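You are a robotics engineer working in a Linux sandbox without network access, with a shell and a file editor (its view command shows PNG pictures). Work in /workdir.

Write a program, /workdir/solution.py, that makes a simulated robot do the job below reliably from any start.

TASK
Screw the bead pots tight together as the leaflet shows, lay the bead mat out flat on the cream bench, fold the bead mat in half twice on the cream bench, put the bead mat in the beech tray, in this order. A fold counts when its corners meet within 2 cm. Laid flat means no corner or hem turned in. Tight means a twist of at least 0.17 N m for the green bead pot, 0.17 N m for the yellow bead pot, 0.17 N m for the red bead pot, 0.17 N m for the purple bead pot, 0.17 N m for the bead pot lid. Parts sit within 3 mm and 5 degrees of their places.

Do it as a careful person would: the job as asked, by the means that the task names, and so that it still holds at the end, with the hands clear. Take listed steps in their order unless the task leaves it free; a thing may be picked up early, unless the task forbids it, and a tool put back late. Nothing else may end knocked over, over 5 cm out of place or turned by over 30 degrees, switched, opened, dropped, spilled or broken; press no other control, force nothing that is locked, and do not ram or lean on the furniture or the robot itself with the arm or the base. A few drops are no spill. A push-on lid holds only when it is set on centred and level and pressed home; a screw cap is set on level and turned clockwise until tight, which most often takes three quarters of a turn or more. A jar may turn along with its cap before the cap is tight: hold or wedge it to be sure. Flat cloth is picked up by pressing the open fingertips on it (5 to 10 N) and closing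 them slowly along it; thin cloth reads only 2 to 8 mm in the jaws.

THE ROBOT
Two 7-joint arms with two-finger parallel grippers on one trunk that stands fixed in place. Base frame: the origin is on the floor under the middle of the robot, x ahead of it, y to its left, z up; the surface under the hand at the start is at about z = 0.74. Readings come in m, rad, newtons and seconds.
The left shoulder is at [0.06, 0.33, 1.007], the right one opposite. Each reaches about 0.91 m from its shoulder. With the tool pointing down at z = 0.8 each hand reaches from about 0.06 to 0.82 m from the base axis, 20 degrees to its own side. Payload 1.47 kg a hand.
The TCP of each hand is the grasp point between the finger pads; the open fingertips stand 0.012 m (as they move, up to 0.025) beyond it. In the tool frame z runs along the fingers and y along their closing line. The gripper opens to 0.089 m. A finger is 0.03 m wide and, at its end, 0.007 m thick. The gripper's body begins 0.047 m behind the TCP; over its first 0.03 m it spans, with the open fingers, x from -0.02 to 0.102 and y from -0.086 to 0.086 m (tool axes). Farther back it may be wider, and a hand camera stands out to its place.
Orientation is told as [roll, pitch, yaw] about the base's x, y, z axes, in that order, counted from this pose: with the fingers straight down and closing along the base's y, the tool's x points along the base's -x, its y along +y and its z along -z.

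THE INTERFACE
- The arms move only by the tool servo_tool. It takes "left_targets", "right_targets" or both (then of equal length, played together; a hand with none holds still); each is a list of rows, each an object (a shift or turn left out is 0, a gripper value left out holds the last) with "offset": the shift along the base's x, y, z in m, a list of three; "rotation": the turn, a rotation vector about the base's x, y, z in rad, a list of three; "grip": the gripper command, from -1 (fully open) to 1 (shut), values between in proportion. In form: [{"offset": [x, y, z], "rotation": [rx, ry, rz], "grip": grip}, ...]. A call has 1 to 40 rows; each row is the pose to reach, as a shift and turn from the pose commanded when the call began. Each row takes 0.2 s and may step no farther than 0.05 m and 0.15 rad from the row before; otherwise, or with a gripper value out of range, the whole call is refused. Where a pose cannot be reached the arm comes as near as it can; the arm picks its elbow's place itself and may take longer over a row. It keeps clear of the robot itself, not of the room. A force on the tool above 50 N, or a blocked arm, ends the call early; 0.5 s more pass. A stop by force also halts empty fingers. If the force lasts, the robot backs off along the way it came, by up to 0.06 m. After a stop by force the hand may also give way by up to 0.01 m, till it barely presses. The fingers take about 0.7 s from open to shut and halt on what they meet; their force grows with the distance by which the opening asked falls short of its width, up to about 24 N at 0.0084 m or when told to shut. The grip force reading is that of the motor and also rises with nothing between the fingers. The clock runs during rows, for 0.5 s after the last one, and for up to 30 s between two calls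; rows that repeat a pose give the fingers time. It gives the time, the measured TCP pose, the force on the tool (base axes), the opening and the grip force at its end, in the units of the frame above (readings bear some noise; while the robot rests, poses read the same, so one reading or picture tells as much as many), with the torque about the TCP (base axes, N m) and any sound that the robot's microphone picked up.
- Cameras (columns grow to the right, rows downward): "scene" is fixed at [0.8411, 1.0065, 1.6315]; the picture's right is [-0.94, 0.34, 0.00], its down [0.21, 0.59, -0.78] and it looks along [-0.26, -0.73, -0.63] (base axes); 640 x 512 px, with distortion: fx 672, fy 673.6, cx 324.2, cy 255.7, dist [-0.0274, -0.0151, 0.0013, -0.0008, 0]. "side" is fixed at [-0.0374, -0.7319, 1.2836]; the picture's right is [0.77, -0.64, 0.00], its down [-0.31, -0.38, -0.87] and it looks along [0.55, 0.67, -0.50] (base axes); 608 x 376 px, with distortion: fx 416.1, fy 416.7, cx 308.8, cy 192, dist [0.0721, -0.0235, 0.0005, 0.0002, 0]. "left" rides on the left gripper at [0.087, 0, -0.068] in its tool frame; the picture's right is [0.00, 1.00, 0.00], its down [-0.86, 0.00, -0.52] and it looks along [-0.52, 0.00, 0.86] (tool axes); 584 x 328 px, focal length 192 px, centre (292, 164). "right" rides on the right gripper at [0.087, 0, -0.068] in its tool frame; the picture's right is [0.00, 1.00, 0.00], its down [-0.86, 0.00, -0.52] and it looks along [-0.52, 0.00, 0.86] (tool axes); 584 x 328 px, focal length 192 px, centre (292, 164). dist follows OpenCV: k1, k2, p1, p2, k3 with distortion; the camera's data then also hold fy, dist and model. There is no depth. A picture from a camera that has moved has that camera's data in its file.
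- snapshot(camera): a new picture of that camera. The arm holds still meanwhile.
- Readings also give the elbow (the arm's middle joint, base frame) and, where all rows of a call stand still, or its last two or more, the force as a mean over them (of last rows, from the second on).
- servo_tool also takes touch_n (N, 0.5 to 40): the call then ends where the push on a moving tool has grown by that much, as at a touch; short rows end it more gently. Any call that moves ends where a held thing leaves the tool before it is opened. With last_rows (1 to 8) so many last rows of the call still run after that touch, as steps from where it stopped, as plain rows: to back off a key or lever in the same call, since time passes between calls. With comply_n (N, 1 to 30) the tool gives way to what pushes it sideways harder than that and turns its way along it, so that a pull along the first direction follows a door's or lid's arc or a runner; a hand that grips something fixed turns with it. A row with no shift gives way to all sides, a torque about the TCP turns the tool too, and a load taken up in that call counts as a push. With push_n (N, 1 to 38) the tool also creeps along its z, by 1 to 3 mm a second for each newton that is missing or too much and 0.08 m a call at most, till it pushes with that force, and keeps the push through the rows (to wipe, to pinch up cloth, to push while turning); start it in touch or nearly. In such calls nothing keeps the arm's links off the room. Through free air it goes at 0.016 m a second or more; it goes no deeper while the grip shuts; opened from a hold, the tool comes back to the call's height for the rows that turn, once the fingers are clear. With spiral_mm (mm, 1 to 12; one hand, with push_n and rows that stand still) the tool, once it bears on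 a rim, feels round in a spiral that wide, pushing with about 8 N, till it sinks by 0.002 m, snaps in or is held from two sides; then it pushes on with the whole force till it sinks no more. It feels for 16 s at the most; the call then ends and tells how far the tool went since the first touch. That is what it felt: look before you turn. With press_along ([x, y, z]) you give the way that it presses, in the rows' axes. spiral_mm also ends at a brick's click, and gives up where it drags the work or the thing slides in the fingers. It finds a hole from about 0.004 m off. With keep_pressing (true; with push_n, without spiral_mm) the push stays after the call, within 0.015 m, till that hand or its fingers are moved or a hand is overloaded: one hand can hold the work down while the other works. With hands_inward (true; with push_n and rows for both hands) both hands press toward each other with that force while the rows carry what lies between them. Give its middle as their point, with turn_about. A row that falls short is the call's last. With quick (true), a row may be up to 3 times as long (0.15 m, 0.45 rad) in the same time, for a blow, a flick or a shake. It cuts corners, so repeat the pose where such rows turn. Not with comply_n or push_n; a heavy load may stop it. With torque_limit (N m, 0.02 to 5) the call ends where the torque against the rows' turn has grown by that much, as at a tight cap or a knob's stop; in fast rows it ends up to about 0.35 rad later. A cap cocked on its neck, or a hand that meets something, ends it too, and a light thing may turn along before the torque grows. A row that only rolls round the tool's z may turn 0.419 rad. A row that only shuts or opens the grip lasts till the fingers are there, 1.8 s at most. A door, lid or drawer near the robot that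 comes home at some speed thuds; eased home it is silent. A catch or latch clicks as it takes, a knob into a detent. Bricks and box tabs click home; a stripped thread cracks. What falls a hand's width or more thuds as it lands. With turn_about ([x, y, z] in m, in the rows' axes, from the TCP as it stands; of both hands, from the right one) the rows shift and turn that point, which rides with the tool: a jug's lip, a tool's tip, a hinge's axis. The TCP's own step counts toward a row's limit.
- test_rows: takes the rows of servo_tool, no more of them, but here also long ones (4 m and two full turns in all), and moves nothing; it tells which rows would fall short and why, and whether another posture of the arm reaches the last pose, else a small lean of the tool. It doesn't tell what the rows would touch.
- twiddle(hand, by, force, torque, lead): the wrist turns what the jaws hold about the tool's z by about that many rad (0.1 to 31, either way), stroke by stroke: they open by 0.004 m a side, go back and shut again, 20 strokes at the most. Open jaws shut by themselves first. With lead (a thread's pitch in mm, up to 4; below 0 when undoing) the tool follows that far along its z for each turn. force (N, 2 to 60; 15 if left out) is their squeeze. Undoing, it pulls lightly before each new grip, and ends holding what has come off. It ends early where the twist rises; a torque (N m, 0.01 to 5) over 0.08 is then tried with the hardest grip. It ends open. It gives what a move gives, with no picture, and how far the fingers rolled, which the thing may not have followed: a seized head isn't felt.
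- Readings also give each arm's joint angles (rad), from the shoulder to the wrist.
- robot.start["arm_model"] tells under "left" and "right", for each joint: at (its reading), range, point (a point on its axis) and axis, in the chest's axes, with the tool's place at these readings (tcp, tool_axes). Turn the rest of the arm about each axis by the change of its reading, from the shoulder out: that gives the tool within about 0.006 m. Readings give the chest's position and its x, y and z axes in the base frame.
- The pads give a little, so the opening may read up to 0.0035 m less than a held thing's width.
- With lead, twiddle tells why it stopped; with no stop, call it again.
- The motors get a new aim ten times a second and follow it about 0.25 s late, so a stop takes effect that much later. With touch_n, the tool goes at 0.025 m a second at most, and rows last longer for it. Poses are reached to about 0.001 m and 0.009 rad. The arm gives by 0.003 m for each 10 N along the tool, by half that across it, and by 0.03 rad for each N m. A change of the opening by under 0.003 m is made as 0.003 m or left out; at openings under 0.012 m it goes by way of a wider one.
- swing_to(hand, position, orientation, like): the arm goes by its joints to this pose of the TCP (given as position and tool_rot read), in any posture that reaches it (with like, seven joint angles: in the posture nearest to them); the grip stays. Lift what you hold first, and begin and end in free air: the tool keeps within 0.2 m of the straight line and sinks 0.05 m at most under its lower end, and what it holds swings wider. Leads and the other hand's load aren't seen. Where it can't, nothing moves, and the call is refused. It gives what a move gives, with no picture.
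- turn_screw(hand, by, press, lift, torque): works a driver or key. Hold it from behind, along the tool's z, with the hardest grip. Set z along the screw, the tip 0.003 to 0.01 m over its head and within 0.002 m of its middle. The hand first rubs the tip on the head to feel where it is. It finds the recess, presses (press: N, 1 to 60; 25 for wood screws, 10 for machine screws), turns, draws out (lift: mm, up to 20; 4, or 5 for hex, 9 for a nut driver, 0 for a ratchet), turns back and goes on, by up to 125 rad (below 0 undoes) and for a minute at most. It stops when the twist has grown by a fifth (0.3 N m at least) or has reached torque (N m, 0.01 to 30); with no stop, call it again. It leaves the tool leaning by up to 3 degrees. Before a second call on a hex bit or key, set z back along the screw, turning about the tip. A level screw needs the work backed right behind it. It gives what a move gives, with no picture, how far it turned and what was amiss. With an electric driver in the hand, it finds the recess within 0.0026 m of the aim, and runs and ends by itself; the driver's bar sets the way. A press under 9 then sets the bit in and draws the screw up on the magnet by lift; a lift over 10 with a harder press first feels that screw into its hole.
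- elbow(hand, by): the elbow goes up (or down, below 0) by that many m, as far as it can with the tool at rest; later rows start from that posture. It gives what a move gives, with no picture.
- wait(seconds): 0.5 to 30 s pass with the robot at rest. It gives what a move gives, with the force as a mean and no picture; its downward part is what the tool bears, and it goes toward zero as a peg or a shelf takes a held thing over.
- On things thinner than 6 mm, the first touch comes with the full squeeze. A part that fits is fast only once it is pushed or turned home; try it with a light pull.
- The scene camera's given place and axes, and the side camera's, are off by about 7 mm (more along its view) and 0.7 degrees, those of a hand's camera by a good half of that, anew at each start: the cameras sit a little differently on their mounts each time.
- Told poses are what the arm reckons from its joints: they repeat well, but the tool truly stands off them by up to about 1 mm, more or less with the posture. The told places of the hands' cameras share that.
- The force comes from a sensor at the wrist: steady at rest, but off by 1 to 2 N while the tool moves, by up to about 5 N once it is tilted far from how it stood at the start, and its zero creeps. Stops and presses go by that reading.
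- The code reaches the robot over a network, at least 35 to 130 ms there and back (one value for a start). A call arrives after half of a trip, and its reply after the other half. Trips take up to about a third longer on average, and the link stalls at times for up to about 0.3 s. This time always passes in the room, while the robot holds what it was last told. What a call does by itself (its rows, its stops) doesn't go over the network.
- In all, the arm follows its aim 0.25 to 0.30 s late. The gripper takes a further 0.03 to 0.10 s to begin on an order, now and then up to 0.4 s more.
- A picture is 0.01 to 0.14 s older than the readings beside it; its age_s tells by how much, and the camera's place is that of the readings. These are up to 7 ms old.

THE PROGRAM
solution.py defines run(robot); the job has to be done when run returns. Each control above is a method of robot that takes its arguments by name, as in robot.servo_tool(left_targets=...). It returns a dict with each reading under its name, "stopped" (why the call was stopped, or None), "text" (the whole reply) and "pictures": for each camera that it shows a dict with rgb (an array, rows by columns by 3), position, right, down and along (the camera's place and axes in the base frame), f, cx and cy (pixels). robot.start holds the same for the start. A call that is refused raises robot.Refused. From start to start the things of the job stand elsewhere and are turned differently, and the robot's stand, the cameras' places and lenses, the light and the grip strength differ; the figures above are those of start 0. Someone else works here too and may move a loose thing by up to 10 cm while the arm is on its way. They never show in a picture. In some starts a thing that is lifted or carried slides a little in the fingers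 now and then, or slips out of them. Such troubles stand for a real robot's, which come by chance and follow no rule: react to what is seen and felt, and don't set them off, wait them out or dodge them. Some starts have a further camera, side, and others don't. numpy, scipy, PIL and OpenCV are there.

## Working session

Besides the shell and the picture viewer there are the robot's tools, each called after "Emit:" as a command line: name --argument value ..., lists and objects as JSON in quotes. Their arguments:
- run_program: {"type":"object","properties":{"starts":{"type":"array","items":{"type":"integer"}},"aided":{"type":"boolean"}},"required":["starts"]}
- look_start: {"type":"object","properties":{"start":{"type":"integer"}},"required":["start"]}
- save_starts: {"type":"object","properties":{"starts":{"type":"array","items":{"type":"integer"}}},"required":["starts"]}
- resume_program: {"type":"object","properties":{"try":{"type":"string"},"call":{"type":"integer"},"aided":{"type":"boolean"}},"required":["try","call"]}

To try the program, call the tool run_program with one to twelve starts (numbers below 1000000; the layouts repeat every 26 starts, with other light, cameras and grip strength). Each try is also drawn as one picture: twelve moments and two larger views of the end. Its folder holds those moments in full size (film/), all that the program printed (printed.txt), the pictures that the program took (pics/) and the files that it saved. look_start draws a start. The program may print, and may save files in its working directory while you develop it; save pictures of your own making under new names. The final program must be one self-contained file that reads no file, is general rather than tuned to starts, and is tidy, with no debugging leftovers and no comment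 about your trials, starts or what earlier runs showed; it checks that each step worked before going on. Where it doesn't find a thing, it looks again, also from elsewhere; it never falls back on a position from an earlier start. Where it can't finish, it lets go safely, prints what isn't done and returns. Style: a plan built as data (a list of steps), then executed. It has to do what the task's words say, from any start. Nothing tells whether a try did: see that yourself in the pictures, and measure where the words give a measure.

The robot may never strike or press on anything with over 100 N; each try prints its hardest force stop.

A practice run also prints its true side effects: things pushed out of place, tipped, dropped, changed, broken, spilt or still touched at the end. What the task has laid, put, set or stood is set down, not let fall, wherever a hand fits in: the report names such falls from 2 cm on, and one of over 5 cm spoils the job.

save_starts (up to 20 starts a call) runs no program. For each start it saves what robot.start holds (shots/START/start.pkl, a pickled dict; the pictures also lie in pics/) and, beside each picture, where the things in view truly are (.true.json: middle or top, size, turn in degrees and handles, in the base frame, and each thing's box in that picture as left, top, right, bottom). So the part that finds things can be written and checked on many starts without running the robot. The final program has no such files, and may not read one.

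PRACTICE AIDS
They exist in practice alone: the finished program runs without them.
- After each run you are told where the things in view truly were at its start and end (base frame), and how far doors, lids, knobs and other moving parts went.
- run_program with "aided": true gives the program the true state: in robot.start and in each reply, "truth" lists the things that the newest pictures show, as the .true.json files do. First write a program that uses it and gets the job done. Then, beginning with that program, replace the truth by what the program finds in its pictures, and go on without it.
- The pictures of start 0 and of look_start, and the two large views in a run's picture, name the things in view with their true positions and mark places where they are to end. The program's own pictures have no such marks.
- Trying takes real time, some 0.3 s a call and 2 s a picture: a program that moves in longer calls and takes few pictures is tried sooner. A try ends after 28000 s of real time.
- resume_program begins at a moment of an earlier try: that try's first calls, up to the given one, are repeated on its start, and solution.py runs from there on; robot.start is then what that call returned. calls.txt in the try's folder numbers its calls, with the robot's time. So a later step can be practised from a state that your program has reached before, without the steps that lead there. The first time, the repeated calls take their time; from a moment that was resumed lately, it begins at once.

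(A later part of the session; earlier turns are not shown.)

```bash
cd /workdir/dev; cat src/70_cloth.py src/80_mat.py src/90_plan.py
```

```text
# ---------------------------------------------------------------- handling the mat

PINCHED, DRAG_HEIGHT = 0.001, 0.031
ALONG_X, ALONG_Y = np.eye(2)


@dataclass(frozen=True)
class Pinch:
    """Where the fingers meet and which way they open; if it is one-sided, only the finger ahead moves."""
    xy: np.ndarray
    across: np.ndarray
    width: float = 0.04
    one_sided: bool = False

    @property
    def slide(self):
        """The hand's shift for each unit by which the jaws open."""
        return self.across / 2 * self.one_sided


def bring_hands(worker, poses):
    """Brings one or both hands to their poses through free air; a hand that is in the way goes first."""
    arms = worker.arms
    for side in sorted(poses, key=lambda side: -dist(poses[side].at, arms.at(other_side(side)))):
        other = other_side(side)
        if dist(poses[side].at[:2], arms.at(other)[:2]) < 0.2 and not pinching(worker, other) and (
                other not in poses or dist(poses[other].at, arms.at(other)) > 0.01):
            worker.rest(other)
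        worker.travel(side, poses[side], settle=0)


def look_down(worker, spots):
    """Views of the bench from above, {side: place to look at}."""
    poses = {}
    for side, xy in spots.items():
        pose = Pose(above((max(xy[0] + 0.07, 0.42), xy[1]), 0.25), 0.0, 0.4, 0.0)
        while not reaches(side, pose):
            pose = pose.over(pose.at[:2] + 0.02 * unit(SHOULDER[side][:2] - pose.at[:2]), pitch=pose.pitch * 0.85)
        poses[side] = replace(pose, yaw=float(np.clip(0.0, *yaw_range(side, pose.at))))
    bring_hands(worker, poses)
    worker.arms.follow({side: [pose] for side, pose in poses.items()}, settle=1)
    return [worker.look(side) for side in spots]


def outline_of_mat(worker, views, height=0.002):
    scene = worker.scene
    shape = Shape(views, Grid(scene.bench.low - 0.04, scene.bench.high - (0.06, 0.0), 0.002), height)
    if shape.found:
        scene.note_mat(shape.grid.value(shape.mask, scene.grid.points) > 0.5)
    show(worker, views, shape)  # dev
    return shape


def see_mat(worker, height=0.002):
    """Looks at the mat with both hands empty, from more places till all of it is seen."""
    scene, views = worker.scene, []
    for forward, aside in ((0.0, 0.0), (-0.06, 0.06), (0.05, -0.06), (0.0, 0.35), (0.0, -0.35)):
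        x, y = scene.mat_at + (forward, aside)
        sides = [side for side in SIDES if OUTWARD[side] * y > -0.22]
        views += look_down(worker, {side: (x, y + OUTWARD[side] * 0.13 * (len(sides) - 1)) for side in sides})
        shape = outline_of_mat(worker, views, height)
        if shape.whole:
            break
    if not shape.found:
        raise Trouble("the bead mat is nowhere to be seen")
    return shape


def pinching(worker, side):
    return side in worker.pinches and worker.arms.opening(side) > PINCHED


def touch_poses(worker, spots, width):
    """Poses with the fingertips just over the bench, {side: (place, way in which the jaws open)}, that have room."""
    def options(side, xy, across):
        yaws = yaws_like(side, xy, heading(across) + math.pi / 2, math.pi)
        return [leaned(side, Pose(above(xy, tip_length(width) + 0.004), yaw, width=width)) for yaw in yaws]

    def cost(poses):
        balls = {side: hand_balls([pose], width)[0] for side, pose in poses.items()}
        gap = min(worker.scene.gap(own[own[:, 3] > 0.01]).min() for own in balls.values())
        balls = {side: balls.get(side, worker.balls(side)) for side in SIDES}
        return (100 * max(0.02 - gap, 0) + 100 * max(0.04 - apart(*balls.values()).min(), 0)
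                + 0.1 * sum(abs(pose.yaw - OUTWARD[side] * 1.2) for side, pose in poses.items()))

    choices = itertools.product(*(options(side, *spot) for side, spot in spots.items()))
    return min((dict(zip(spots, poses)) for poses in choices), key=cost)


def touch_down(worker, poses, floor=0.0):
    bring_hands(worker, {side: pose.raised(0.07) for side, pose in poses.items()})
    worker.arms.follow({side: [pose.raised(floor)] for side, pose in poses.items()}, step=0.02, settle=1)


def work_jaws(arms, slides, widths, force):
    """Presses the fingertips on and takes the jaws through some openings, while each hand slides along."""
    arms.call("servo_tool", push_n=force, **{
        f"{side}_targets": [{}] * 4 + [{"grip": grip_value(width), "offset": [*(slide * (width - widths[0])), 0.0]}
                                       for width in (*widths[1:], widths[-1])] for side, slide in slides.items()})


def pinch(worker, pinches, force=8, floor=0.0):
    """Pinches the mat, {side: Pinch}; a hand that comes up empty tries once more, wider and harder."""
    arms = worker.arms
    for wider in (0.0, 0.015):
        empty = {side: grip for side, grip in pinches.items() if not pinching(worker, side)}
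        if empty:
            width = max(grip.width for grip in empty.values()) + wider
            touch_down(worker, touch_poses(worker, {side: (grip.xy + grip.slide * width, grip.across)
                                                    for side, grip in empty.items()}, width), floor)
            work_jaws(arms, {side: grip.slide for side, grip in empty.items()}, np.linspace(width, 0, 8),
                      force + 2 * bool(wider))
            worker.pinches.update(empty)
            arms.follow({side: [arms.pose(side).raised(0.012)] for side in empty}, step=0.012)
            note("pinched", {side: (arms.opening(side), round(arms.pose(side).height, 4)) for side in empty})  # dev
    if not all(pinching(worker, side) for side in pinches):
        raise Setback("the bead mat could not be pinched")


def move_mat(worker, paths, step=0.03, settle=0):
    """Takes the pinching hands through lists of poses."""
    stopped = worker.arms.follow({side: [leaned(side, replace(pose, width=None)) for pose in poses]
                                  for side, poses in paths.items()}, step=step, settle=settle)
    if stopped not in (None, "out of reach") or not all(pinching(worker, side) for side in paths):
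        raise Setback("the bead mat slipped from the fingers")


def turned_yaw(side, xy, yaw):
    """The yaw in the wrist's range that is the same as a yaw, or nearest to it."""
    low, high = yaw_range(side, xy)
    return float(np.clip((low + high) / 2 + wrap(yaw - (low + high) / 2), low - 0.15, high + 0.15))


def hang_by_one(worker, side, xy, height, turn):
    """Lifts the mat with one hand and lets it hang over a place, turned by an angle."""
    pose = worker.arms.pose(side)
    lifted = pose.over(pose.at, height)
    move_mat(worker, {side: [lifted, lifted.over(xy, yaw=turned_yaw(side, xy, pose.yaw + turn))]}, settle=3)


def hang_by_two(worker, xy, height, slack):
    """Lifts the mat with both hands and hangs it across the robot's front; taut, if it has any slack."""
    arms = worker.arms
    poses = {side: arms.pose(side) for side in SIDES}
    line = (poses["left"].at - poses["right"].at)[:2]
    turn, span = wrap(math.pi / 2 - heading(line)), np.linalg.norm(line) - 0.01 * bool(slack)

    def hanging(span):
        places = {side: xy + OUTWARD[side] * span / 2 * ALONG_Y for side in SIDES}
        return {side: [Pose(above(place, height), poses[side].yaw + turn)] for side, place in places.items()}

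    def pull():
        return arms.read("right", "ft_force")[1] - arms.read("left", "ft_force")[1]

    move_mat(worker, {side: [poses[side].over(poses[side].at, height * 0.8), *path]
                      for side, path in hanging(span).items()}, settle=3)
    loose = pull()
    for more in np.arange(0.008, slack, 0.008):
        move_mat(worker, hanging(span + more), settle=2)
        note("stretch", round(span + more, 3), round(pull() - loose, 2))  # dev
        if pull() - loose > 1.2:
            break


def lay_down(worker, way, run):
    """Lowers the hanging mat while moving along a way, so that it trails behind the hands."""
    poses = {side: worker.arms.pose(side) for side in worker.pinches}
    note("hung", mat_state(True))  # dev
    move_mat(worker, {side: [pose.over(pose.at[:2] + way * (run - 0.04), DRAG_HEIGHT + 0.008),
                             pose.over(pose.at[:2] + way * run, DRAG_HEIGHT)]
                      for side, pose in poses.items()}, step=0.025, settle=1)
    worker.scene.mat_at = np.mean([pose.at[:2] for pose in poses.values()], 0) + way * run * 0.55
    note("laid", mat_state(True))  # dev


def spread_out(worker, sides):
    """Lets go by opening the fingertips on the bench, which draws the pleat out again."""
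    arms, slides = worker.arms, {}
    for side in sides:
        across = toward(arms.pose(side).yaw + math.pi / 2)
        outward = np.sign(across @ (arms.at(side) - arms.at(other_side(side)))[:2])
        slides[side] = outward * across / 2 * worker.pinches.pop(side).one_sided
    arms.follow({side: [arms.pose(side).over(arms.at(side), tip_length(0) + 0.003)] for side in sides}, step=0.01)
    work_jaws(arms, slides, np.linspace(0, 0.05, 7), 5)
    arms.follow({side: [arms.pose(side).raised(0.08)] for side in sides}, step=0.03)


def slip_off(worker, way, wipe):
    """Lets go of a fold; the trailing finger stays where it is, then wipes the pleat over."""
    arms, width = worker.arms, 0.027
    rows = [{"grip": grip_value(width * share), "offset": [*(way * width / 2 * share), 0.0]} for share in (0.33, 0.66, 1, 1)]
    rows += [{"offset": [*(way * (width / 2 + wipe * share)), rise]}
             for share, rise in ((0.33, 0.002), (0.66, 0.004), (1, 0.008), (1, 0.04), (1, 0.075))]
    arms.call("servo_tool", **{f"{side}_targets": rows for side in worker.pinches})
    worker.pinches.clear()


def abandon_mat(worker):
    """Lowers what the hands still hold of the mat, lets go and lifts them clear."""
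    arms = worker.arms
    for side in [side for side in SIDES if pinching(worker, side)]:
        aside = arms.at(side)[:2] + OUTWARD[side] * 0.2 * arms.pose(side).height * ALONG_Y
        arms.go(side, leaned(side, arms.pose(side).over(aside, 0.05)), step=0.025, touch_n=10)
        arms.grip(side, 0.04)
    worker.pinches.clear()
    for side in SIDES:
        if arms.pose(side).height < 0.12:
            arms.go(side, arms.pose(side).over(arms.at(side), 0.12))


def stroke(worker, strokes):
    """Presses the shut fingertips on the mat and draws them along, {side: (start, shift)}."""
    arms = worker.arms
    touch_down(worker, touch_poses(worker, strokes, 0.0), -0.002)
    arms.call("servo_tool", push_n=4, **{
        f"{side}_targets": [{}] * 5 + [{"offset": [*(share * shift), 0.0]} for share in np.linspace(0, 1, 7)]
        for side, (_, shift) in strokes.items()})
    arms.follow({side: [arms.pose(side).raised(0.07)] for side in strokes}, step=0.03)


# ---------------------------------------------------------------- laying the mat flat

MAT_DIAGONAL = math.hypot(MAT_LONG, MAT_SHORT)
NEAR_HEM, FAR_HEM = 0.06, 0.31


def square_to(way):
    return np.array([-way[1], way[0]])


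def tip_pinch(xy, inward):
    return Pinch(xy + 0.028 * inward, square_to(inward), 0.05)


def hem_pinch(tip, partner):
    """A pinch by a corner that closes along the hem which leads to another corner."""
    along, other = tip.arms_toward(partner)
    inward = square_to(along) * np.sign(square_to(along) @ other)
    return Pinch(tip.xy + 0.046 * along + 0.018 * inward, -along, 0.04, one_sided=True)


def loose_tip(worker, shape):
    """The tip of a heap that is most likely a corner of the mat and that the left hand can get at."""
    scene = worker.scene

    def merit(tip):
        inside = tip.xy + 0.028 * tip.inward
        cramped = max(0.06 - scene.gap(np.array([*above(inside, 0.02), 0.0])), 0, scene.bench.outside(inside) + 0.02)
        return (dist(tip.xy, shape.centre) - 0.04 * max(tip.angle - 1.6, 0) - 3 * cramped
                + 3 * min(spare_reach("left", above(inside, 0.03)), 0))

    return max(shape.tips(widest=math.pi), key=merit)


def trail_out(worker, tip):
    """Hangs the mat by a tip and trails it out to the left; returns the outline of its far end."""
    arms, scene = worker.arms, worker.scene
    end = np.array([scene.bench.low[0] + 0.14, min(scene.bench.high[1] - 0.07, mat_line(scene) + 0.36)])
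    worker.rest("right")
    pinch(worker, {"left": tip_pinch(tip.xy, tip.inward)})
    hang_by_one(worker, "left", end - 0.46 * ALONG_Y, MAT_DIAGONAL + 0.015, -math.pi / 2 - heading(tip.inward))
    lay_down(worker, ALONG_Y, 0.46)
    shape = outline_of_mat(worker, look_down(worker, {"right": end - 0.38 * ALONG_Y}))
    if not shape.found:
        raise Setback("the bead mat's far end is not to be seen")
    return max(shape.tips(widest=math.pi), key=lambda far: dist(far.xy, arms.at("left")[:2]))


def unfurl(worker, shape):
    """Finds a diagonal by letting the mat hang, and from that a long hem, by which it lays the mat out."""
    arms, scene = worker.arms, worker.scene
    tip = loose_tip(worker, shape)
    for _ in range(3):
        tip = trail_out(worker, tip)
        note("kite", dist(tip.xy, arms.at("left")[:2]), tip.angle)  # dev
        if dist(tip.xy, arms.at("left")[:2]) > MAT_DIAGONAL - 0.065:
            break
        spread_out(worker, ["left"])
    else:
        return
    pinch(worker, {"right": tip_pinch(tip.xy, unit(tip.inward + unit(arms.at("left")[:2] - tip.xy)))})
    hang_by_two(worker, np.array([scene.bench.low[0] + 0.32, mat_line(scene) + 0.02]), 0.26, 0.07)
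    lay_down(worker, -ALONG_X, 0.25)
    spread_out(worker, ["right"])
    held = arms.at("left")[:2]
    expected = held + (MAT_LONG - 0.03) * unit((MAT_SHORT, -MAT_LONG))
    shape = outline_of_mat(worker, look_down(worker, {"right": expected - (0.03, 0.03)}))
    tips = [tip for tip in shape.tips(widest=2.1) if dist(tip.xy, expected) < 0.1] if shape.found else []
    if not tips:
        raise Setback("no corner of the bead mat lies free")
    pinch(worker, {"right": hem_pinch(min(tips, key=lambda tip: dist(tip.xy, expected)), held)})
    lay_by_hem(worker, ALONG_X)


def lay_by_hem(worker, way):
    """Lays the mat out, with the hem that the hands hold leading the way."""
    scene = worker.scene
    start, end = (0.0, FAR_HEM - 0.015) if way[0] > 0 else (0.335, NEAR_HEM + 0.005)
    hang_by_two(worker, np.array([scene.bench.low[0] + start, mat_line(scene)]), MAT_SHORT + 0.035, 0.09)
    lay_down(worker, way, abs(end - start))
    spread_out(worker, SIDES)


def free_hem(shape):
    """Two corners, the left one first, with a long hem lying straight between them; or None."""
    def flaw(pair):
        bends = [math.acos(min(tip.arms_toward(other.xy)[0] @ unit(other.xy - tip.xy), 1)) for tip, other in (pair, pair[::-1])]
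        return (sum(bends) + sum(abs(tip.angle - math.pi / 2) for tip in pair)
                + 25 * abs(dist(pair[0].xy, pair[1].xy) - MAT_LONG + 0.005))

    pair = min(itertools.combinations(shape.tips(), 2), key=flaw, default=None)
    note("hem", pair and flaw(pair))  # dev
    return sorted(pair, key=lambda tip: -tip.xy[1]) if pair and flaw(pair) < 1.7 else None


def lay_again(worker, shape, hem):
    left, right = hem
    pinch(worker, {"left": hem_pinch(left, right.xy), "right": hem_pinch(right, left.xy)})
    lay_by_hem(worker, ALONG_X * np.sign(square_to(left.xy - right.xy) @ (shape.centre - right.xy)))


def smooth(worker, shape, far):
    """Draws the two corners of the near or the far hem apart."""
    left, right = shape.corners[[3, 2] if far else [0, 1]]
    strokes = {}
    for side, corner, other in (("left", left, right), ("right", right, left)):
        outward = unit(corner - shape.centre)
        strokes[side] = corner - 0.022 * outward, 0.035 * unit(unit(corner - other) + 0.5 * outward)
    stroke(worker, strokes)


def lies_flat(scene, shape):
    """Whether the outline is the whole mat's, with no corner or hem missing from it, and is on the bench."""
    short = np.tile((MAT_LONG, MAT_SHORT), 2) - shape.sides
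    note("flat?", round(shape.share, 3), (short * 1000).round(), round(shape.dents * 1000))  # dev
    return shape.share > 0.95 and short.max() < 0.013 and shape.dents < 0.009 and scene.bench.outside(shape.rim).max() < 0


def lay_flat(worker):
    """Works on the mat, by the gentlest means that its outline allows, till it lies flat."""
    strokes, far, fresh = 0, True, False
    for _ in range(24):
        shape = see_mat(worker)
        if lies_flat(worker.scene, shape):
            return
        try:
            if shape.share > 0.78 and strokes < 4 and worker.scene.bench.outside(shape.corners).max() < 0:
                far = not far if strokes else shape.sides[2] < shape.sides[0]
                strokes += 1
                smooth(worker, shape, far)
            elif (fresh or shape.share > 0.6) and (hem := free_hem(shape)):
                strokes, fresh = 0, False
                lay_again(worker, shape, hem)
            else:
                strokes, fresh = 0, True
                unfurl(worker, shape)
        except Setback as setback:
            note("setback", setback)  # dev
            abandon_mat(worker)
    raise Trouble("the bead mat would not lie flat")


# ---------------------------------------------------------------- folding the mat and putting it away

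def folded_to(shape, size):
    """Whether an outline is that of a neat packet of this size; layers that miss each other make it larger."""
    over = shape.box.size - size
    note("folded?", (over * 1000).round(1), round(shape.share, 3), round(shape.dents * 1000))  # dev
    return True


def fold_lengthwise(worker):
    """Lifts the mat by its middle line, so that the halves hang together, and lays it down again."""
    scene = worker.scene
    near_left, near_right, far_right, far_left = see_mat(worker).corners
    ends = {"left": (near_left + far_left) / 2, "right": (near_right + far_right) / 2}
    along = unit(ends["left"] - ends["right"])
    pinch(worker, {side: Pinch(end - 0.02 * OUTWARD[side] * along + 0.003 * square_to(along), square_to(along))
                   for side, end in ends.items()})
    hang_by_two(worker, np.array([scene.bench.low[0] + 0.05, mat_line(scene)]), MAT_SHORT / 2 + 0.035, 0.0)
    lay_down(worker, ALONG_X, 0.21)
    slip_off(worker, ALONG_X, 0.02)
    if not folded_to(see_mat(worker), (MAT_LONG, MAT_SHORT / 2)):
        raise Setback("the corners of the first fold do not meet")


def fold_across(worker):
    """Lifts the strip by its middle and lays it down with the fold toward the tray."""
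    scene = worker.scene
    strip = see_mat(worker).box
    end = np.array([np.clip(scene.tray.centre[0], *scene.bench.low[0] + np.array([0.13, 0.25])), mat_line(scene) - 0.08])
    worker.rest("right")
    pinch(worker, {"left": Pinch(strip.place((0.005, 0.0)), toward(strip.yaw), 0.06)}, force=9)
    hang_by_one(worker, "left", end + 0.3 * ALONG_Y, MAT_LONG / 2 + 0.035, math.pi / 2 - strip.yaw)
    lay_down(worker, -ALONG_Y, 0.3)
    slip_off(worker, -ALONG_Y, 0.015)
    if not folded_to(see_mat(worker), (MAT_LONG / 2, MAT_SHORT / 2)):
        raise Setback("the corners of the second fold do not meet")


def put_in_tray(worker):
    """Draws the packet by its fold over the tray's rim, so that its layers trail together."""
    arms, tray = worker.arms, worker.scene.tray
    packet = see_mat(worker).box
    ways = [(toward(tray.yaw + turn * math.pi / 2), tray.size[turn % 2]) for turn in range(4)]
    way, length = min(ways, key=lambda option: option[0][1])
    spine = packet.place((0.012 - packet.size[0] / 2, 0.0))
    end = tray.centre + way * min(MAT_LONG / 4 - 0.006, length / 2 - 0.035)
    worker.rest("left")
    pinch(worker, {"right": Pinch(spine, toward(packet.yaw), 0.05)})
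    pose = arms.pose("right")
    over = pose.over(end, yaw=pose.yaw + wrap(heading(-way) - packet.yaw))
    move_mat(worker, {"right": [pose.over(spine - 0.04 * toward(packet.yaw), 0.09), over.over(end - 0.2 * way, 0.09),
                                over.over(end - 0.1 * way, 0.09), over.over(end - 0.02 * way, 0.045),
                                over.over(end, DRAG_HEIGHT + TRAY_FLOOR)]}, step=0.018, settle=1)
    arms.grip("right", 0.025)
    worker.pinches.clear()
    arms.go("right", arms.pose("right").raised(0.08), step=0.02)
    worker.scene.mat_at = tray.centre
    shape = see_mat(worker, TRAY_FLOOR + 0.004)
    note("in tray", tray.outside(shape.rim).max())  # dev
    folded_to(shape, (MAT_LONG / 2, MAT_SHORT / 2))


# ---------------------------------------------------------------- the plan

@dataclass(frozen=True)
class Step:
    words: str
    action: object
    arguments: tuple = ()


PLAN = [
    Step("find the things on the bench", survey),
    Step(f"stand the {BLUE.name} in the open", stand_base),
    *(Step(f"screw on the {part.name}", screw_on, (part,)) for part in TOWER[1:]),
    Step("tighten the tower and stand it aside", tighten),
    Step("lay the bead mat out flat", lay_flat),
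    Step("fold the bead mat once", fold_lengthwise),
    Step("fold the bead mat again", fold_across),
    Step("put the bead mat in the tray", put_in_tray),
]


def run(robot):
    worker = Worker(robot)
    for number, step in enumerate(PLAN):
        note("STEP", step.words)  # dev
        try:
            step.action(worker, *step.arguments)
        except (Trouble, robot.Refused) as trouble:
            print(f"Stopped: {trouble}. Not done: " + "; ".join(left.words for left in PLAN[number:]) + ".")
            return
    print("The job is done.")
```

```bash
cd /workdir/dev; cat src/35_shape.py src/40_scene.py src/50_worker.py; cat devlog.py; cat x/full.py x/lib.py; cat mm.py ml.sh
```

```text
# ---------------------------------------------------------------- the mat's outline

@dataclass(frozen=True)
class Tip:
    """A corner of the mat's outline, with the two ways in which the outline leaves it."""
    xy: np.ndarray
    arms: np.ndarray

    @property
    def inward(self):
        return unit(self.arms.sum(0))

    @property
    def angle(self):
        return math.acos(np.clip(self.arms[0] @ self.arms[1], -1, 1))

    def arms_toward(self, xy):
        """The arms, that one first which points more nearly at a place."""
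        return self.arms[np.argsort(-self.arms @ (xy - self.xy))]


class Shape:
    """The mat's outline on the bench, from the cells that it covers in every view."""

    def __init__(self, views, grid, height=0.002):
        points = above(grid.points, height)
        share = np.min([np.where(view.sample(view.clear, points) > 0.99, view.sample(mat_share(view), points), np.inf)
                        for view in views], axis=0)
        self.grid, self.unseen = grid, np.isinf(share)
        covered = cv2.GaussianBlur(np.where(self.unseen, 0, share).astype(np.float32), (0, 0), 0.7) > 0.5
        self.mask = ndimage.binary_fill_holes(largest_patch(covered))
        self.share = self.mask.sum() * grid.cell ** 2 / (MAT_LONG * MAT_SHORT)
        contours = cv2.findContours(self.mask.astype(np.uint8), cv2.RETR_EXTERNAL, cv2.CHAIN_APPROX_NONE)[0]
        self.rim = grid.place(contours[0][:, 0, ::-1]) if contours else np.zeros((1, 2))

    @property
    def found(self):
        return self.share > 0.1

    @property
    def whole(self):
        """Whether the views show the mat and all of its rim."""
        return self.found and (ndimage.binary_dilation(self.mask, iterations=2) & self.unseen).sum() < 12

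    @property
    def centre(self):
        return self.grid.points[self.mask].mean(0)

    @property
    def box(self):
        """The least rectangle about the outline; its longer side comes first and points to the left."""
        centre, size, degrees = cv2.minAreaRect(self.rim.astype(np.float32))
        return Box(np.array(centre), np.sort(size)[::-1], math.radians(degrees + 90 * (size[1] > size[0])) % math.pi)

    @property
    def corners(self):
        """The outermost points toward the box's corners: near left, near right, far right and far left."""
        local = self.box.local(self.rim)
        return self.rim[[np.argmax(local @ signs) for signs in ((1, 1), (-1, 1), (-1, -1), (1, -1))]]

    @property
    def sides(self):
        """The lengths between the corners: near, right, far and left."""
        return np.linalg.norm(self.corners - np.roll(self.corners, -1, 0), axis=1)

    @property
    def dents(self):
        """How far the outline strays from the straight lines between its corners."""
        quad = self.corners.astype(np.float32)
        return max(abs(cv2.pointPolygonTest(quad, tuple(point), True)) for point in self.rim)

    def tips(self, span=0.03, widest=2.3):
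        """The outline's corners, the sharpest first."""
        count = round(span / self.grid.cell / 1.1)
        ahead, behind = (np.roll(self.rim, shift, 0) - self.rim for shift in (-count, count))
        angles = (np.arctan2(*behind.T[::-1]) - np.arctan2(*ahead.T[::-1])) % math.tau
        if cv2.contourArea(self.rim.astype(np.float32), oriented=True) < 0:
            angles = math.tau - angles
        angles = ndimage.gaussian_filter1d(angles, 1.0, mode="wrap")
        sharpest = (angles == ndimage.minimum_filter1d(angles, 2 * count - 1, mode="wrap")) & (angles < widest)
        return [Tip(self.rim[i], np.array([unit(ahead[i]), unit(behind[i])]))
                for i in sorted(np.flatnonzero(sharpest), key=lambda i: angles[i])]


def largest_patch(mask):
    labels, count = ndimage.label(mask)
    return labels == 1 + np.argmax(np.bincount(labels.ravel(), minlength=2)[1:]) if count else mask


# ---------------------------------------------------------------- room to move

# Balls that cover a hand, in tool axes: x, y, z, radius, and the share of the opening that adds to y.
HAND_BALLS = np.array(
    [(x, sign * y, z, radius, sign * 0.5) for sign in (1, -1) for x, y, z, radius in (
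        (0.009, 0.005, 0.016, 0.006), (-0.009, 0.005, 0.016, 0.006), (0.008, 0.007, 0.002, 0.009),
        (-0.008, 0.007, 0.002, 0.009), (0.0, 0.014, -0.022, 0.018), (0.0, 0.026, -0.048, 0.020))]
    + [(x, y, -0.072, 0.026, 0.0) for x in (0.04, 0.078) for y in (-0.02, 0.02)]
    + [(0.0, y, -0.075, 0.028, 0.0) for y in (-0.04, 0.0, 0.04)]
    + [(-0.032, y, -0.098, 0.024, 0.0) for y in (-0.015, 0.015)]
    + [(0.0, 0.0, z, 0.047, 0.0) for z in (-0.135, -0.17, -0.21, -0.25)])
MARGIN = 0.014
MAT_HEIGHT = 0.065


def hand_balls(poses, width, hang=0.0):
    """Balls (x, y, z, radius) that cover a hand at each pose, with a round load that hangs so far under it."""
    at = np.array([pose.at for pose in poses])[:, None]
    axes = Rotation.from_euler("xyz", [pose.angles for pose in poses]).as_matrix() @ TOOL_DOWN
    centres = at + (HAND_BALLS[:, :3] + np.outer(HAND_BALLS[:, 4], (0, width, 0))) @ axes.transpose(0, 2, 1)
    radii = HAND_BALLS[:, 3]
    if hang:
        rims = np.array([(*(POT_RADIUS * toward(angle)), -depth) for angle in np.arange(10) * math.tau / 10
                         for depth in np.arange(hang, 0.0, -0.03)])
        centres, radii = np.concatenate([centres, at + rims], 1), np.concatenate([radii, np.full(len(rims), 0.001)])
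    return np.concatenate([centres, np.broadcast_to(radii[:, None], (*centres.shape[:2], 1))], -1)


def apart(balls, others):
    """The gap between each ball of one set and each of another."""
    return np.linalg.norm(balls[..., None, :3] - others[:, :3], axis=-1) - balls[..., 3:] - others[:, 3]


def prism_gap(aside, over):
    """The distance from an upright solid, given that from its side and that from its top."""
    return np.hypot(np.maximum(aside, 0), np.maximum(over, 0)) + np.minimum(np.maximum(aside, over), 0)


class Scene:
    """What is known of the things on the bench. The tower is listed under its lowest part."""

    def __init__(self, bench, leaflet, tray):
        self.bench, self.leaflet, self.tray = bench, leaflet, tray
        self.grid = Grid(bench.low, bench.high, 0.005)
        self.from_mat = np.ones(self.grid.points.shape[:2])
        self.mat_at = bench.centre - (0.1, 0.0)
        self.places = {}
        self.stack = [BLUE]

    def note_mat(self, covered):
        if covered.any():
            self.from_mat = ndimage.distance_transform_edt(~covered) * self.grid.cell
            self.mat_at = self.grid.points[covered].mean(0)

    def stack_of(self, part):
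        return self.stack if part is BLUE else [part]

    def top_of(self, part):
        """The topmost part of what stands in this part's place, and the height of its foot."""
        return levels(self.stack_of(part))[0]

    def height(self, part):
        top, foot = self.top_of(part)
        return foot + top.height

    def gap(self, balls, ignore=None):
        """Each ball's distance from the nearest hard thing."""
        xy, height = balls[..., :2], balls[..., 2] - BENCH_Z
        depth, across = np.moveaxis(self.leaflet.local(xy), -1, 0)
        face = 0.86 * (0.6 * height - depth - LEAFLET_DEPTH / 2)
        gaps = [prism_gap(prism_gap(np.abs(across) - LEAFLET_WIDTH / 2, face), height - LEAFLET_HEIGHT),
                prism_gap(self.tray.outside(xy), height - TRAY_HEIGHT)]
        gaps += [prism_gap(np.linalg.norm(xy - place, axis=-1) - POT_RADIUS, height - self.height(part))
                 for part, place in self.places.items() if part is not ignore]
        return np.min(gaps, axis=0) - balls[..., 3]

    def mat_gap(self, balls):
        aside = self.grid.value(self.from_mat, np.clip(balls[..., :2], self.grid.low, self.grid.points[-1, -1]))
        return prism_gap(aside, balls[..., 2] - BENCH_Z - MAT_HEIGHT) - balls[..., 3]

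    def room(self, xy, ignore=None):
        """How far a place is from other things and from the bench's edge."""
        low = np.concatenate([above(xy, 0.0), np.zeros((*xy.shape[:-1], 1))], -1)
        return np.min([self.gap(low, ignore), self.mat_gap(low), -self.bench.outside(xy)], axis=0)


def ways(start, goal):
    """Lists of poses that lead from one pose to another: straight, or level by way of one point."""
    yield [goal]
    rings = [end.at[:2] + radius * toward(angle) for end, radius in ((goal, 0.11), (goal, 0.17), (start, 0.13))
             for angle in np.arange(10) * math.tau / 10]
    for level in (0.0, 0.035, 0.065, 0.11, 0.17, 0.23):
        level += min(start.height, goal.height)
        first, second = max(level, start.height), max(level, goal.height)
        for via in (start.at[:2], goal.at[:2], *rings):
            for turned in (goal, start):
                yield [start.over(start.at, first), turned.over(via, first), turned.over(via, second),
                       goal.over(goal.at, second), goal]


def way_cost(start, way, loaded):
    """Its length; with a load, the stretches count more the higher they run."""
    return sum((dist(a.at, b.at) + 0.03 * dist(a.angles, b.angles)) * (1 + loaded * 12 * (a.height + b.height))
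               for a, b in zip([start, *way], way))


def route(scene, side, start, goal, width, hang, other):
    """The cheapest way that keeps clear of the things and of the balls of the other hand, or None."""
    def gaps(poses):
        balls = hand_balls(poses, width, hang)
        return np.stack([scene.gap(balls).min(1), scene.mat_gap(balls).min(1), apart(balls, other).min((1, 2)) - 0.02])

    ends = gaps([start, goal])
    for way in sorted(ways(start, goal), key=lambda way: way_cost(start, way, bool(hang))):
        if not all(pose.at[0] > 0.2 and reaches(side, pose) for pose in way[1:-1]):
            continue
        poses = [pose for a, b in zip([start, *way], way) for pose in a.blend(b, a.steps_to(b, 0.015, 0.2))]
        away = np.array([[dist(pose.at, end.at) for pose in poses] for end in (start, goal)])
        needed = np.minimum(MARGIN, (ends[:, :, None] + 0.15 * np.maximum(away - 0.04, 0)).min(1) - 0.002)
        if (gaps(poses) >= needed).all():
            return way
    return None


# ---------------------------------------------------------------- the worker

def other_side(side):
    return SIDES[1 - SIDES.index(side)]


class Worker:
    """The robot together with what it has learnt of the scene."""

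    def __init__(self, robot):
        self.arms = Arms(robot)
        self.cameras = {side: Camera(robot.start["pictures"][side]) for side in SIDES}
        self.sightings, self.landmarks = [], {}
        self.scene = None
        self.hang = dict.fromkeys(SIDES, 0.0)
        self.pinches = {}

    def look(self, side):
        view = View(self.arms.robot.snapshot(camera=side)["pictures"][side], self.cameras[side])
        if self.scene:
            view.hide(leaflet_corners(self.scene.leaflet))
        return view

    def balls(self, side):
        return hand_balls([self.arms.pose(side)], self.arms.opening(side), self.hang[side])[0]

    def travel(self, side, goal, settle=1):
        """Moves a hand through free air; returns why it stopped early, if it did."""
        arms = self.arms
        width = max(arms.opening(side), goal.width or 0.0)
        way = route(self.scene, side, arms.pose(side), goal, width, self.hang[side], self.balls(other_side(side)))
        if way is None:
            raise Trouble(f"the {side} hand finds no free way")
        note("travel", side, [(p.at.round(3).tolist(), round(p.yaw, 1)) for p in way])  # dev
        way = [replace(pose, width=goal.width) for pose in way]
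        stopped = arms.go(side, *way, step=0.03 if self.hang[side] else 0.04, settle=settle)
        if stopped == "out of reach" and arms.awkward(side) and not self.hang[side]:
            arms.resettle(side, self.rest_pose(side).at)
        note("   travel end", arms.read(side, "elbow"), arms.read(side, "joint angles"))  # dev
        if not self.hang[side]:
            arms.raise_elbow(side)
        return stopped

    def rest_pose(self, side):
        outward = OUTWARD[side]
        aside = np.clip(outward * self.scene.bench.centre[1] + 0.55, 0.15, 0.6)
        return Pose(above((0.3, outward * aside), 0.23), outward * 0.9, width=FULL_OPENING)

    def rest(self, side):
        if dist(self.arms.at(side), self.rest_pose(side).at) > 0.03:
            self.travel(side, self.rest_pose(side), settle=0)

    def outline(self, view, part, guess):
        return Outline(view, self.scene.stack_of(part), guess)

    def outline_place(self, view, part, guess, reach=0.012):
        """The exact place of a part, or of the tower, that stands near a guess, or None."""
        xy, contrast = self.outline(view, part, guess).fit(reach)
        DEV["n"] > 13 and note("   fit", part.name, contrast)  # dev
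        return xy if contrast > 0.17 and np.abs(xy - guess).max() < reach else None

    def add_sighting(self, view, part, xy):
        landmark = self.landmarks.setdefault(part, len(self.sightings))
        self.sightings.append(Sighting(view, landmark, xy, *self.outline(view, part, xy).stretches(xy)))

    def calibrate(self):
        if self.sightings:
            places = calibrate(list(self.cameras.values()), self.sightings)
            self.scene.places.update({part: places[landmark] for part, landmark in self.landmarks.items()})

    def moved(self, part, xy=None):
        """Notes a part's new place, or that it has none."""
        self.landmarks.pop(part, None)
        self.scene.places.pop(part, None)
        if xy is not None:
            self.scene.places[part] = np.array(xy[:2])

    def recognise(self, views, part, grid):
        free = (self.scene.leaflet.outside(grid.points) > 0.01) & (self.scene.bench.outside(grid.points) < -0.012)
        return spot(views, self.scene.stack_of(part), grid, free)

    def keep_track(self, view, part):
        """Notes it if a view shows that a part was moved; returns how surely it shows the part."""
        last = self.scene.places[part]
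        xy, sure = self.recognise([view], part, Grid.around(last, 0.16, 0.003))
        if dist(xy, last) > 0.03 and sure > 0.6:
            note("moved", part.name, last, xy, sure)  # dev
            self.moved(part, xy)
        return (xy, sure) if dist(xy, self.scene.places[part]) < 0.03 else (last, 0.0)

    def locate(self, side, part, close=False):
        """Looks at a part from where the hand is and keeps track of its neighbours; returns its place or None."""
        view = self.look(side)
        for neighbour, xy in list(self.scene.places.items()):
            if neighbour is not part and dist(xy, self.arms.at(side)[:2]) < 0.2:
                self.keep_track(view, neighbour)
        for neighbour, xy in self.scene.places.items():
            if dist(xy, view.origin[:2]) < dist(self.scene.places[part], view.origin[:2]):
                view.hide(can_corners(xy, self.scene.height(neighbour)))
        if self.hang[side]:
            view.hide(can_corners(self.arms.at(side)[:2], 0.02) + (0, 0, self.arms.pose(side).height - self.hang[side]))
        xy = self.outline_place(view, part, self.scene.places[part], 0.009) if close else None
        if xy is None and not self.hang[side]:
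            rough, sure = self.keep_track(view, part)
            xy = self.outline_place(view, part, rough, 0.014) if sure > 0.42 else None
        if xy is None:
            return None
        if dist(xy, self.scene.places[part]) > 0.005:
            self.moved(part, xy)
        self.add_sighting(view, part, xy)
        self.calibrate()
        self.scene.places[part] = self.outline(view, part, xy).fit(0.004)[0]
        return self.scene.places[part]

    def lookouts(self):
        """Poses from which the hands, between them, see the whole bench."""
        near, middle = self.scene.bench.low[0], self.scene.bench.centre[1]
        for forward, aside in ((0.2, 0.3), (0.2, 0.0), (0.2, -0.3), (0.36, 0.42), (0.36, -0.42), (0.08, 0.12)):
            xy = np.array([near + forward, middle + aside])
            side = "left" if xy[1] > -0.02 else "right"
            while not reaches(side, Pose(above(xy, 0.22), 0.0)):
                xy += 0.02 * unit(SHOULDER[side][:2] - xy)
            yield side, Pose(above(xy, 0.22), bearing(side, xy) + OUTWARD[side] * 0.1, 0.15, FULL_OPENING)

    def search(self, part):
        """Looks round the bench till a part is seen."""
        for side in SIDES:
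            if self.arms.pose(side).height < 0.2:
                self.arms.go(side, self.arms.pose(side).over(self.arms.at(side), 0.21))
        views, grid = [], Grid(self.scene.bench.low, self.scene.bench.high, 0.003)
        for side, pose in self.lookouts():
            self.rest(other_side(side))
            self.travel(side, pose)
            views.append(self.look(side))
            xy, sure = self.recognise(views, part, grid)
            note("search", part.name, xy, sure)  # dev
            if sure > 0.62:
                break
        if sure < 0.35:
            raise Trouble(f"the {part.name} is nowhere to be seen")
        self.moved(part, xy)

    def map_mat(self, views):
        """Notes where the heaped mat lies."""
        scene = self.scene
        covered = fused(views, scene.grid, mat_share, 0.02)[0] > 0.45
        if BLUE in scene.places:
            covered &= np.linalg.norm(scene.grid.points - scene.places[BLUE], axis=-1) > 0.036
        scene.note_mat(largest_patch(covered & (scene.leaflet.outside(scene.grid.points) > 0)))


def survey(worker):
    """Looks over the bench from several sides, finds the things and calibrates the hands' cameras."""
    arms = worker.arms
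    views = [View(arms.robot.start["pictures"][side], worker.cameras[side]) for side in SIDES]
    middle = (arms.at("left")[1] + arms.at("right")[1]) / 2 - 0.04
    for side in SIDES:
        if arms.awkward(side):
            arms.resettle(side, arms.at(side) + (-0.03, OUTWARD[side] * 0.08, 0.05))
    for shift in (0.0, 0.08, -0.08):
        arms.follow({side: [Pose(above((0.42, middle + shift + OUTWARD[side] * 0.3), 0.27), 0.0, 0.25, FULL_OPENING)]
                     for side in SIDES}, settle=1)
        views += [worker.look(side) for side in SIDES]
        arms.follow({side: [Pose(above((0.47, middle + shift - 0.04 + OUTWARD[side] * 0.2), 0.17), OUTWARD[side] * 0.8)]
                     for side in SIDES})
        for turn in (2.2, 1.7):
            arms.roll({side: OUTWARD[side] * turn for side in SIDES}, settle=1)
            views += [worker.look(side) for side in SIDES]
        arms.roll({side: OUTWARD[side] * -2.9 for side in SIDES})
        bench = find_bench(views)
        leaflet, tray = (find(views, bench) if bench else None for find in (find_leaflet, find_tray))
        if leaflet and tray:
            break
    else:
        raise Trouble("the bench, the leaflet or the tray is not to be seen")
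    worker.scene = Scene(bench, leaflet, tray)
    for view in views:
        view.hide(leaflet_corners(leaflet))
    for part in TOWER:
        xy, sure = worker.recognise(views, part, Grid(bench.low, bench.high, 0.003))
        note("survey", part.name, xy, sure, off(part, xy))  # dev
        if sure > 0.45:
            worker.moved(part, xy)
            for view in views:
                if (exact := worker.outline_place(view, part, xy)) is not None:
                    worker.add_sighting(view, part, exact)
    worker.calibrate()
    worker.map_mat(views)
    for part in TOWER:
        if part not in worker.scene.places:
            worker.search(part)


import time, traceback, pickle
np.set_printoptions(precision=4, suppress=True, linewidth=200)
DEV = {"truth": {}, "t": 0.0, "n": 0, "robot": None, "f": None, "pic": 0}
def note(*a):
    if DEV["f"] is None: DEV["f"] = open("log.txt", "w")
    print(f"[{DEV['n']} {DEV['t']:.0f}s]", *[round(x, 4) if isinstance(x, float) else x for x in a], file=DEV["f"], flush=True)
def off(part, xy):
    t = DEV["truth"].get(part.name)
    return None if t is None or xy is None else ("err", ((np.array(xy) - t["centre"][:2]) * 1000).round(1).tolist())
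def state():
    if "truth" not in DEV["robot"].start: return ""
    DEV["robot"].snapshot(camera="left"); DEV["robot"].snapshot(camera="right")
    T = [DEV["truth"].get(p.name) for p in TOWER]; b = T[0]
    on = [t for t in T if t and dist(t["centre"][:2], b["centre"][:2]) < .03]
    return (f"B{[round(v * 1000) for v in np.subtract(b['centre'], (0, 0, .74))]}/{b['tilt']:.0f} ".replace(", ", ",") +
            " ".join(f"{(u['centre'][2] - l['centre'][2]) * 1000:.0f}:{(l['yaw'] - u['yaw']) % 360:.0f}" for l, u in zip(on, on[1:])) +
            f" top{((np.array(on[-1]['centre']) - b['centre'])[:2] * 1000).round().astype(int).tolist()}/{on[-1]['tilt']:.0f}")
class Proxy:
    def __init__(self, robot): self.r = robot; self.start = robot.start; self.Refused = robot.Refused; self.keep(robot.start)
    def keep(self, r):
        for t in r.get("truth", []):
            if "centre" in t: DEV["truth"][t["name"]] = t
        DEV["t"] = r.get("time_s", DEV["t"])
    def __getattr__(self, name):
        def f(**k):
            r = getattr(self.r, name)(**k); DEV["n"] += 1; self.keep(r)
            if r.get("stopped") and "force on the tool changed" not in r["stopped"] and "torque" not in r["stopped"] or "out of reach" in r["text"]:
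                note("  !", name, r.get("stopped"), [l for l in r["text"].splitlines() if "out of reach" in l])
            for l in r["text"].splitlines():
                if "sound" in l.lower() or "heard" in l.lower(): note("  ~", l)
            return r
        return f
_run = run
def run(robot):
    DEV["robot"] = Proxy(robot)
    try: MAIN(DEV["robot"])
    except Exception:
        note(traceback.format_exc()); print(traceback.format_exc()[-700:])
    note("END", state(), "cpu", time.process_time())
MAIN = _run
def mat_truth():
    t = DEV["truth"].get("bead mat")
    return None if t is None else np.array(t["own_corners"]) - (0, 0, .74)
def mat_state(fresh=False):
    if "truth" not in DEV["robot"].start: return ""
    if fresh: DEV["robot"].snapshot(camera="scene")
    t = DEV["truth"].get("bead mat"); c = mat_truth()
    d = lambda i, j: round(dist(c[i], c[j]) * 1000)
    return f"open {t['lies_open']} top {round((t['top_z'] - .74) * 1000)} d01,23,03,12,02,13 {[d(0,1), d(2,3), d(0,3), d(1,2), d(0,2), d(1,3)]} " + str((c * 1000).round().astype(int).tolist()).replace(" ", "")
def show(worker, views, shape, tag=None):
    c = shape.centre if shape.found else np.array([.45, 0]); g = Grid.around(c, (.18, .24), .0012)
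    im = np.dstack([fused(views[:1], g, lambda v: v.rgb[..., k])[0] for k in range(3)]); seen = views[0].sample(views[0].clear, above(g.points, 0.)) > .9
    im[~seen] = np.dstack([fused(views, g, lambda v: v.rgb[..., k])[0] for k in range(3)])[~seen]
    im = np.ascontiguousarray((255 * (im / 255).clip(0, 1) ** .75).astype(np.uint8)); px = lambda p: tuple(((np.array(p)[:2] - g.low) / g.cell)[::-1].round().astype(int).tolist())
    for p in shape.rim[::4]: cv2.circle(im, px(p), 0, (255, 255, 255), -1)
    for t in shape.tips(): cv2.circle(im, px(t.xy), 5, (0, 0, 0), 1)
    if mat_truth() is not None:
        for q, col in zip(mat_truth(), [(255, 0, 0), (0, 255, 0), (255, 255, 0), (255, 0, 255)]): cv2.circle(im, px(q), 2, col, -1)
    cv2.imwrite(f"m{DEV['n']:03d}.png", im[::-1, ::-1, ::-1])
    note("mat", "area", round(shape.share, 3), shape.whole, mat_state())
def bare_worker(robot):
    """a worker for resumed experiments: the scene from the truth"""
    class R: pass
    start = dict(robot.start); start["pictures"] = {s: robot.snapshot(camera=s)["pictures"][s] for s in SIDES}; robot.start = start
    w = Worker(robot); r = robot.snapshot(camera="scene"); T = {t["name"] + "/top" * ("top" in t): t for t in r["truth"]}
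    T.update(DEV["truth"]); T.setdefault("beech tray", {"centre": [.418, -.386], "yaw": -90})
    b = Box(np.array(T["cream bench/top"]["top"][:2]), BENCH_SIZE); t = T["beech tray"]
    w.scene = Scene(b, Box(np.array([b.low[0] + .388 + LEAFLET_DEPTH / 2, b.centre[1]]), np.array([LEAFLET_DEPTH, LEAFLET_WIDTH])),
                    Box(np.array(t["centre"][:2]), TRAY_SIZE, math.radians(t["yaw"] + 90)))
    if BLUE.name in T and LID.name in T and dist(T[BLUE.name]["centre"][:2], T[LID.name]["centre"][:2]) < .02:
        w.scene.stack = list(TOWER); w.scene.places[BLUE] = np.array(T[BLUE.name]["centre"][:2])
    w.scene.mat_at = np.array(T['bead mat']['centre'][:2])
    return w
def MAIN(robot):
    w = bare_worker(robot)
    for step in PLAN[[s.action for s in PLAN].index(lay_flat):]:
        note("STEP", step.words); step.action(w, *step.arguments)
def side_shot(robot, name, at):
    p = robot.snapshot(camera="side" if "side" in DEV.setdefault("cams", ["side"]) else "scene")["pictures"]; p = list(p.values())[0]
    d = np.array(at) - p["position"]; u = p["cx"] + p["f"] * (d @ p["right"]) / (d @ p["along"]); v = p["cy"] + p["f"] * (d @ p["down"]) / (d @ p["along"])
    im = cv2.getRectSubPix(np.ascontiguousarray(p["rgb"]), (200, 150), (float(u), float(v)))
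    cv2.imwrite(f"m{DEV['n']:03d}.png", cv2.resize(im, None, fx=2, fy=2, interpolation=cv2.INTER_CUBIC)[..., ::-1]); note(name, mat_state())
def drag_down(a, starts, yaws, n, length, run, low=.031):
    """starts {side: xy}; hang at starts, travel run along n"""
    H = length + .035
    a.follow({s: [Pose(above(p, H), yaws[s])] for s, p in starts.items()}, step=.03, settle=2)
    side_shot(a.robot, "hung", above(np.mean(list(starts.values()), 0), .1))
    a.follow({s: [Pose(above(p + n * (run - .04), low + .008), yaws[s]), Pose(above(p + n * run, low), yaws[s])] for s, p in starts.items()}, step=.025, settle=1)
    note("laid", mat_state(True))
def wipe_off(a, sides, n, w=.03, go=.03):
    a.call("servo_tool", **{s + "_targets": [{"grip": grip_value(w * t), "offset": [*(n * w / 2 * t), 0]} for t in (.33, .66, 1, 1)] +
        [{"offset": [*(n * (w / 2 + go * t)), 0]} for t in (.33, .66, 1)] + [{"offset": [*(n * (w / 2 + go)), h]} for h in (.03, .06)] for s in sides})
# sheet of the mat pictures of runs: mm.py [cols] [scale] run[:from[:to]] ...
import sys
from u import *
a=sys.argv[1:]; cols=int(a.pop(0)); sc=float(a.pop(0)); ims=[]; labs=[]
for r in a:
    r,*rg=r.split(':'); lo=int(rg[0]) if rg else 0; hi=int(rg[1]) if len(rg)>1 else 9999
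    for d in sorted(glob.glob(f'/workdir/runs/{r}*' if 'start' not in r else f'/workdir/runs/{r}')):
        fs=sorted(glob.glob(d+'/m[0-9]*.png'),key=lambda f:int(os.path.basename(f)[1:-4]))
        if lo<0: fs=fs[lo:]
        for f in fs:
            n=int(os.path.basename(f)[1:-4])
            if lo<=n<=hi: ims.append(cv2.resize(cv2.imread(f)[...,::-1],None,fx=sc,fy=sc,interpolation=cv2.INTER_AREA)); labs.append(os.path.basename(d).replace('start','')+f':{n}')
save('s',sheet(ims,cols,labs))
#!/bin/bash
# ml.sh run [drop] [width]: the log from the mat on
for d in /workdir/runs/$1; do echo "== $(basename $d)"; if grep -q 'STEP lay' $d/log.txt; then sed -n '/STEP lay/,$p' $d/log.txt; else tail -12 $d/log.txt; fi | grep -Ev "travel|elbow|${2:-stretch}" | sed -E "s/ +/ /g; s/ bead (pot|mat)//g; s/np.float64//g; s/d01,23,03,12,02,13 //; s/, /,/g; s/'//g; s/^\[([0-9]+) [0-9]+s\]/\1/" | cut -c1-${3:-150}; done
```

```bash
cd /workdir/dev; ls ../runs | tail -8; ls ../runs/032* | head -60 | tr '\n' ' '
```

```text
028_start22
029_start22
030_start22
031_start22
032_start12
032_start15
032_start22
032_start4
../runs/032_start12: calls.txt film film.png log.txt m292.png m304.png m320.png m339.png m361.png m383.png m395.png m413.png m438.png m460.png m472.png m487.png m503.png m512.png m533.png m545.png m560.png m576.png m585.png m606.png m616.png m626.png m631.png m646.png m651.png m666.png m671.png m682.png m685.png pics printed.txt solution.py  ../runs/032_start15: calls.txt film film.png log.txt m301.png m313.png m328.png m345.png m354.png m367.png m383.png m399.png m420.png m441.png m451.png m461.png m471.png m481.png m500.png m510.png m520.png 
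```

```bash
cd /workdir/dev; rm -f ../view/s.png; python3 mm.py 5 0.8 032_start22 032_start4; python3 -c "
from PIL import Image; print(Image.open('/workdir/view/s.png').size)"
```

```text
(1605, 1687)
```

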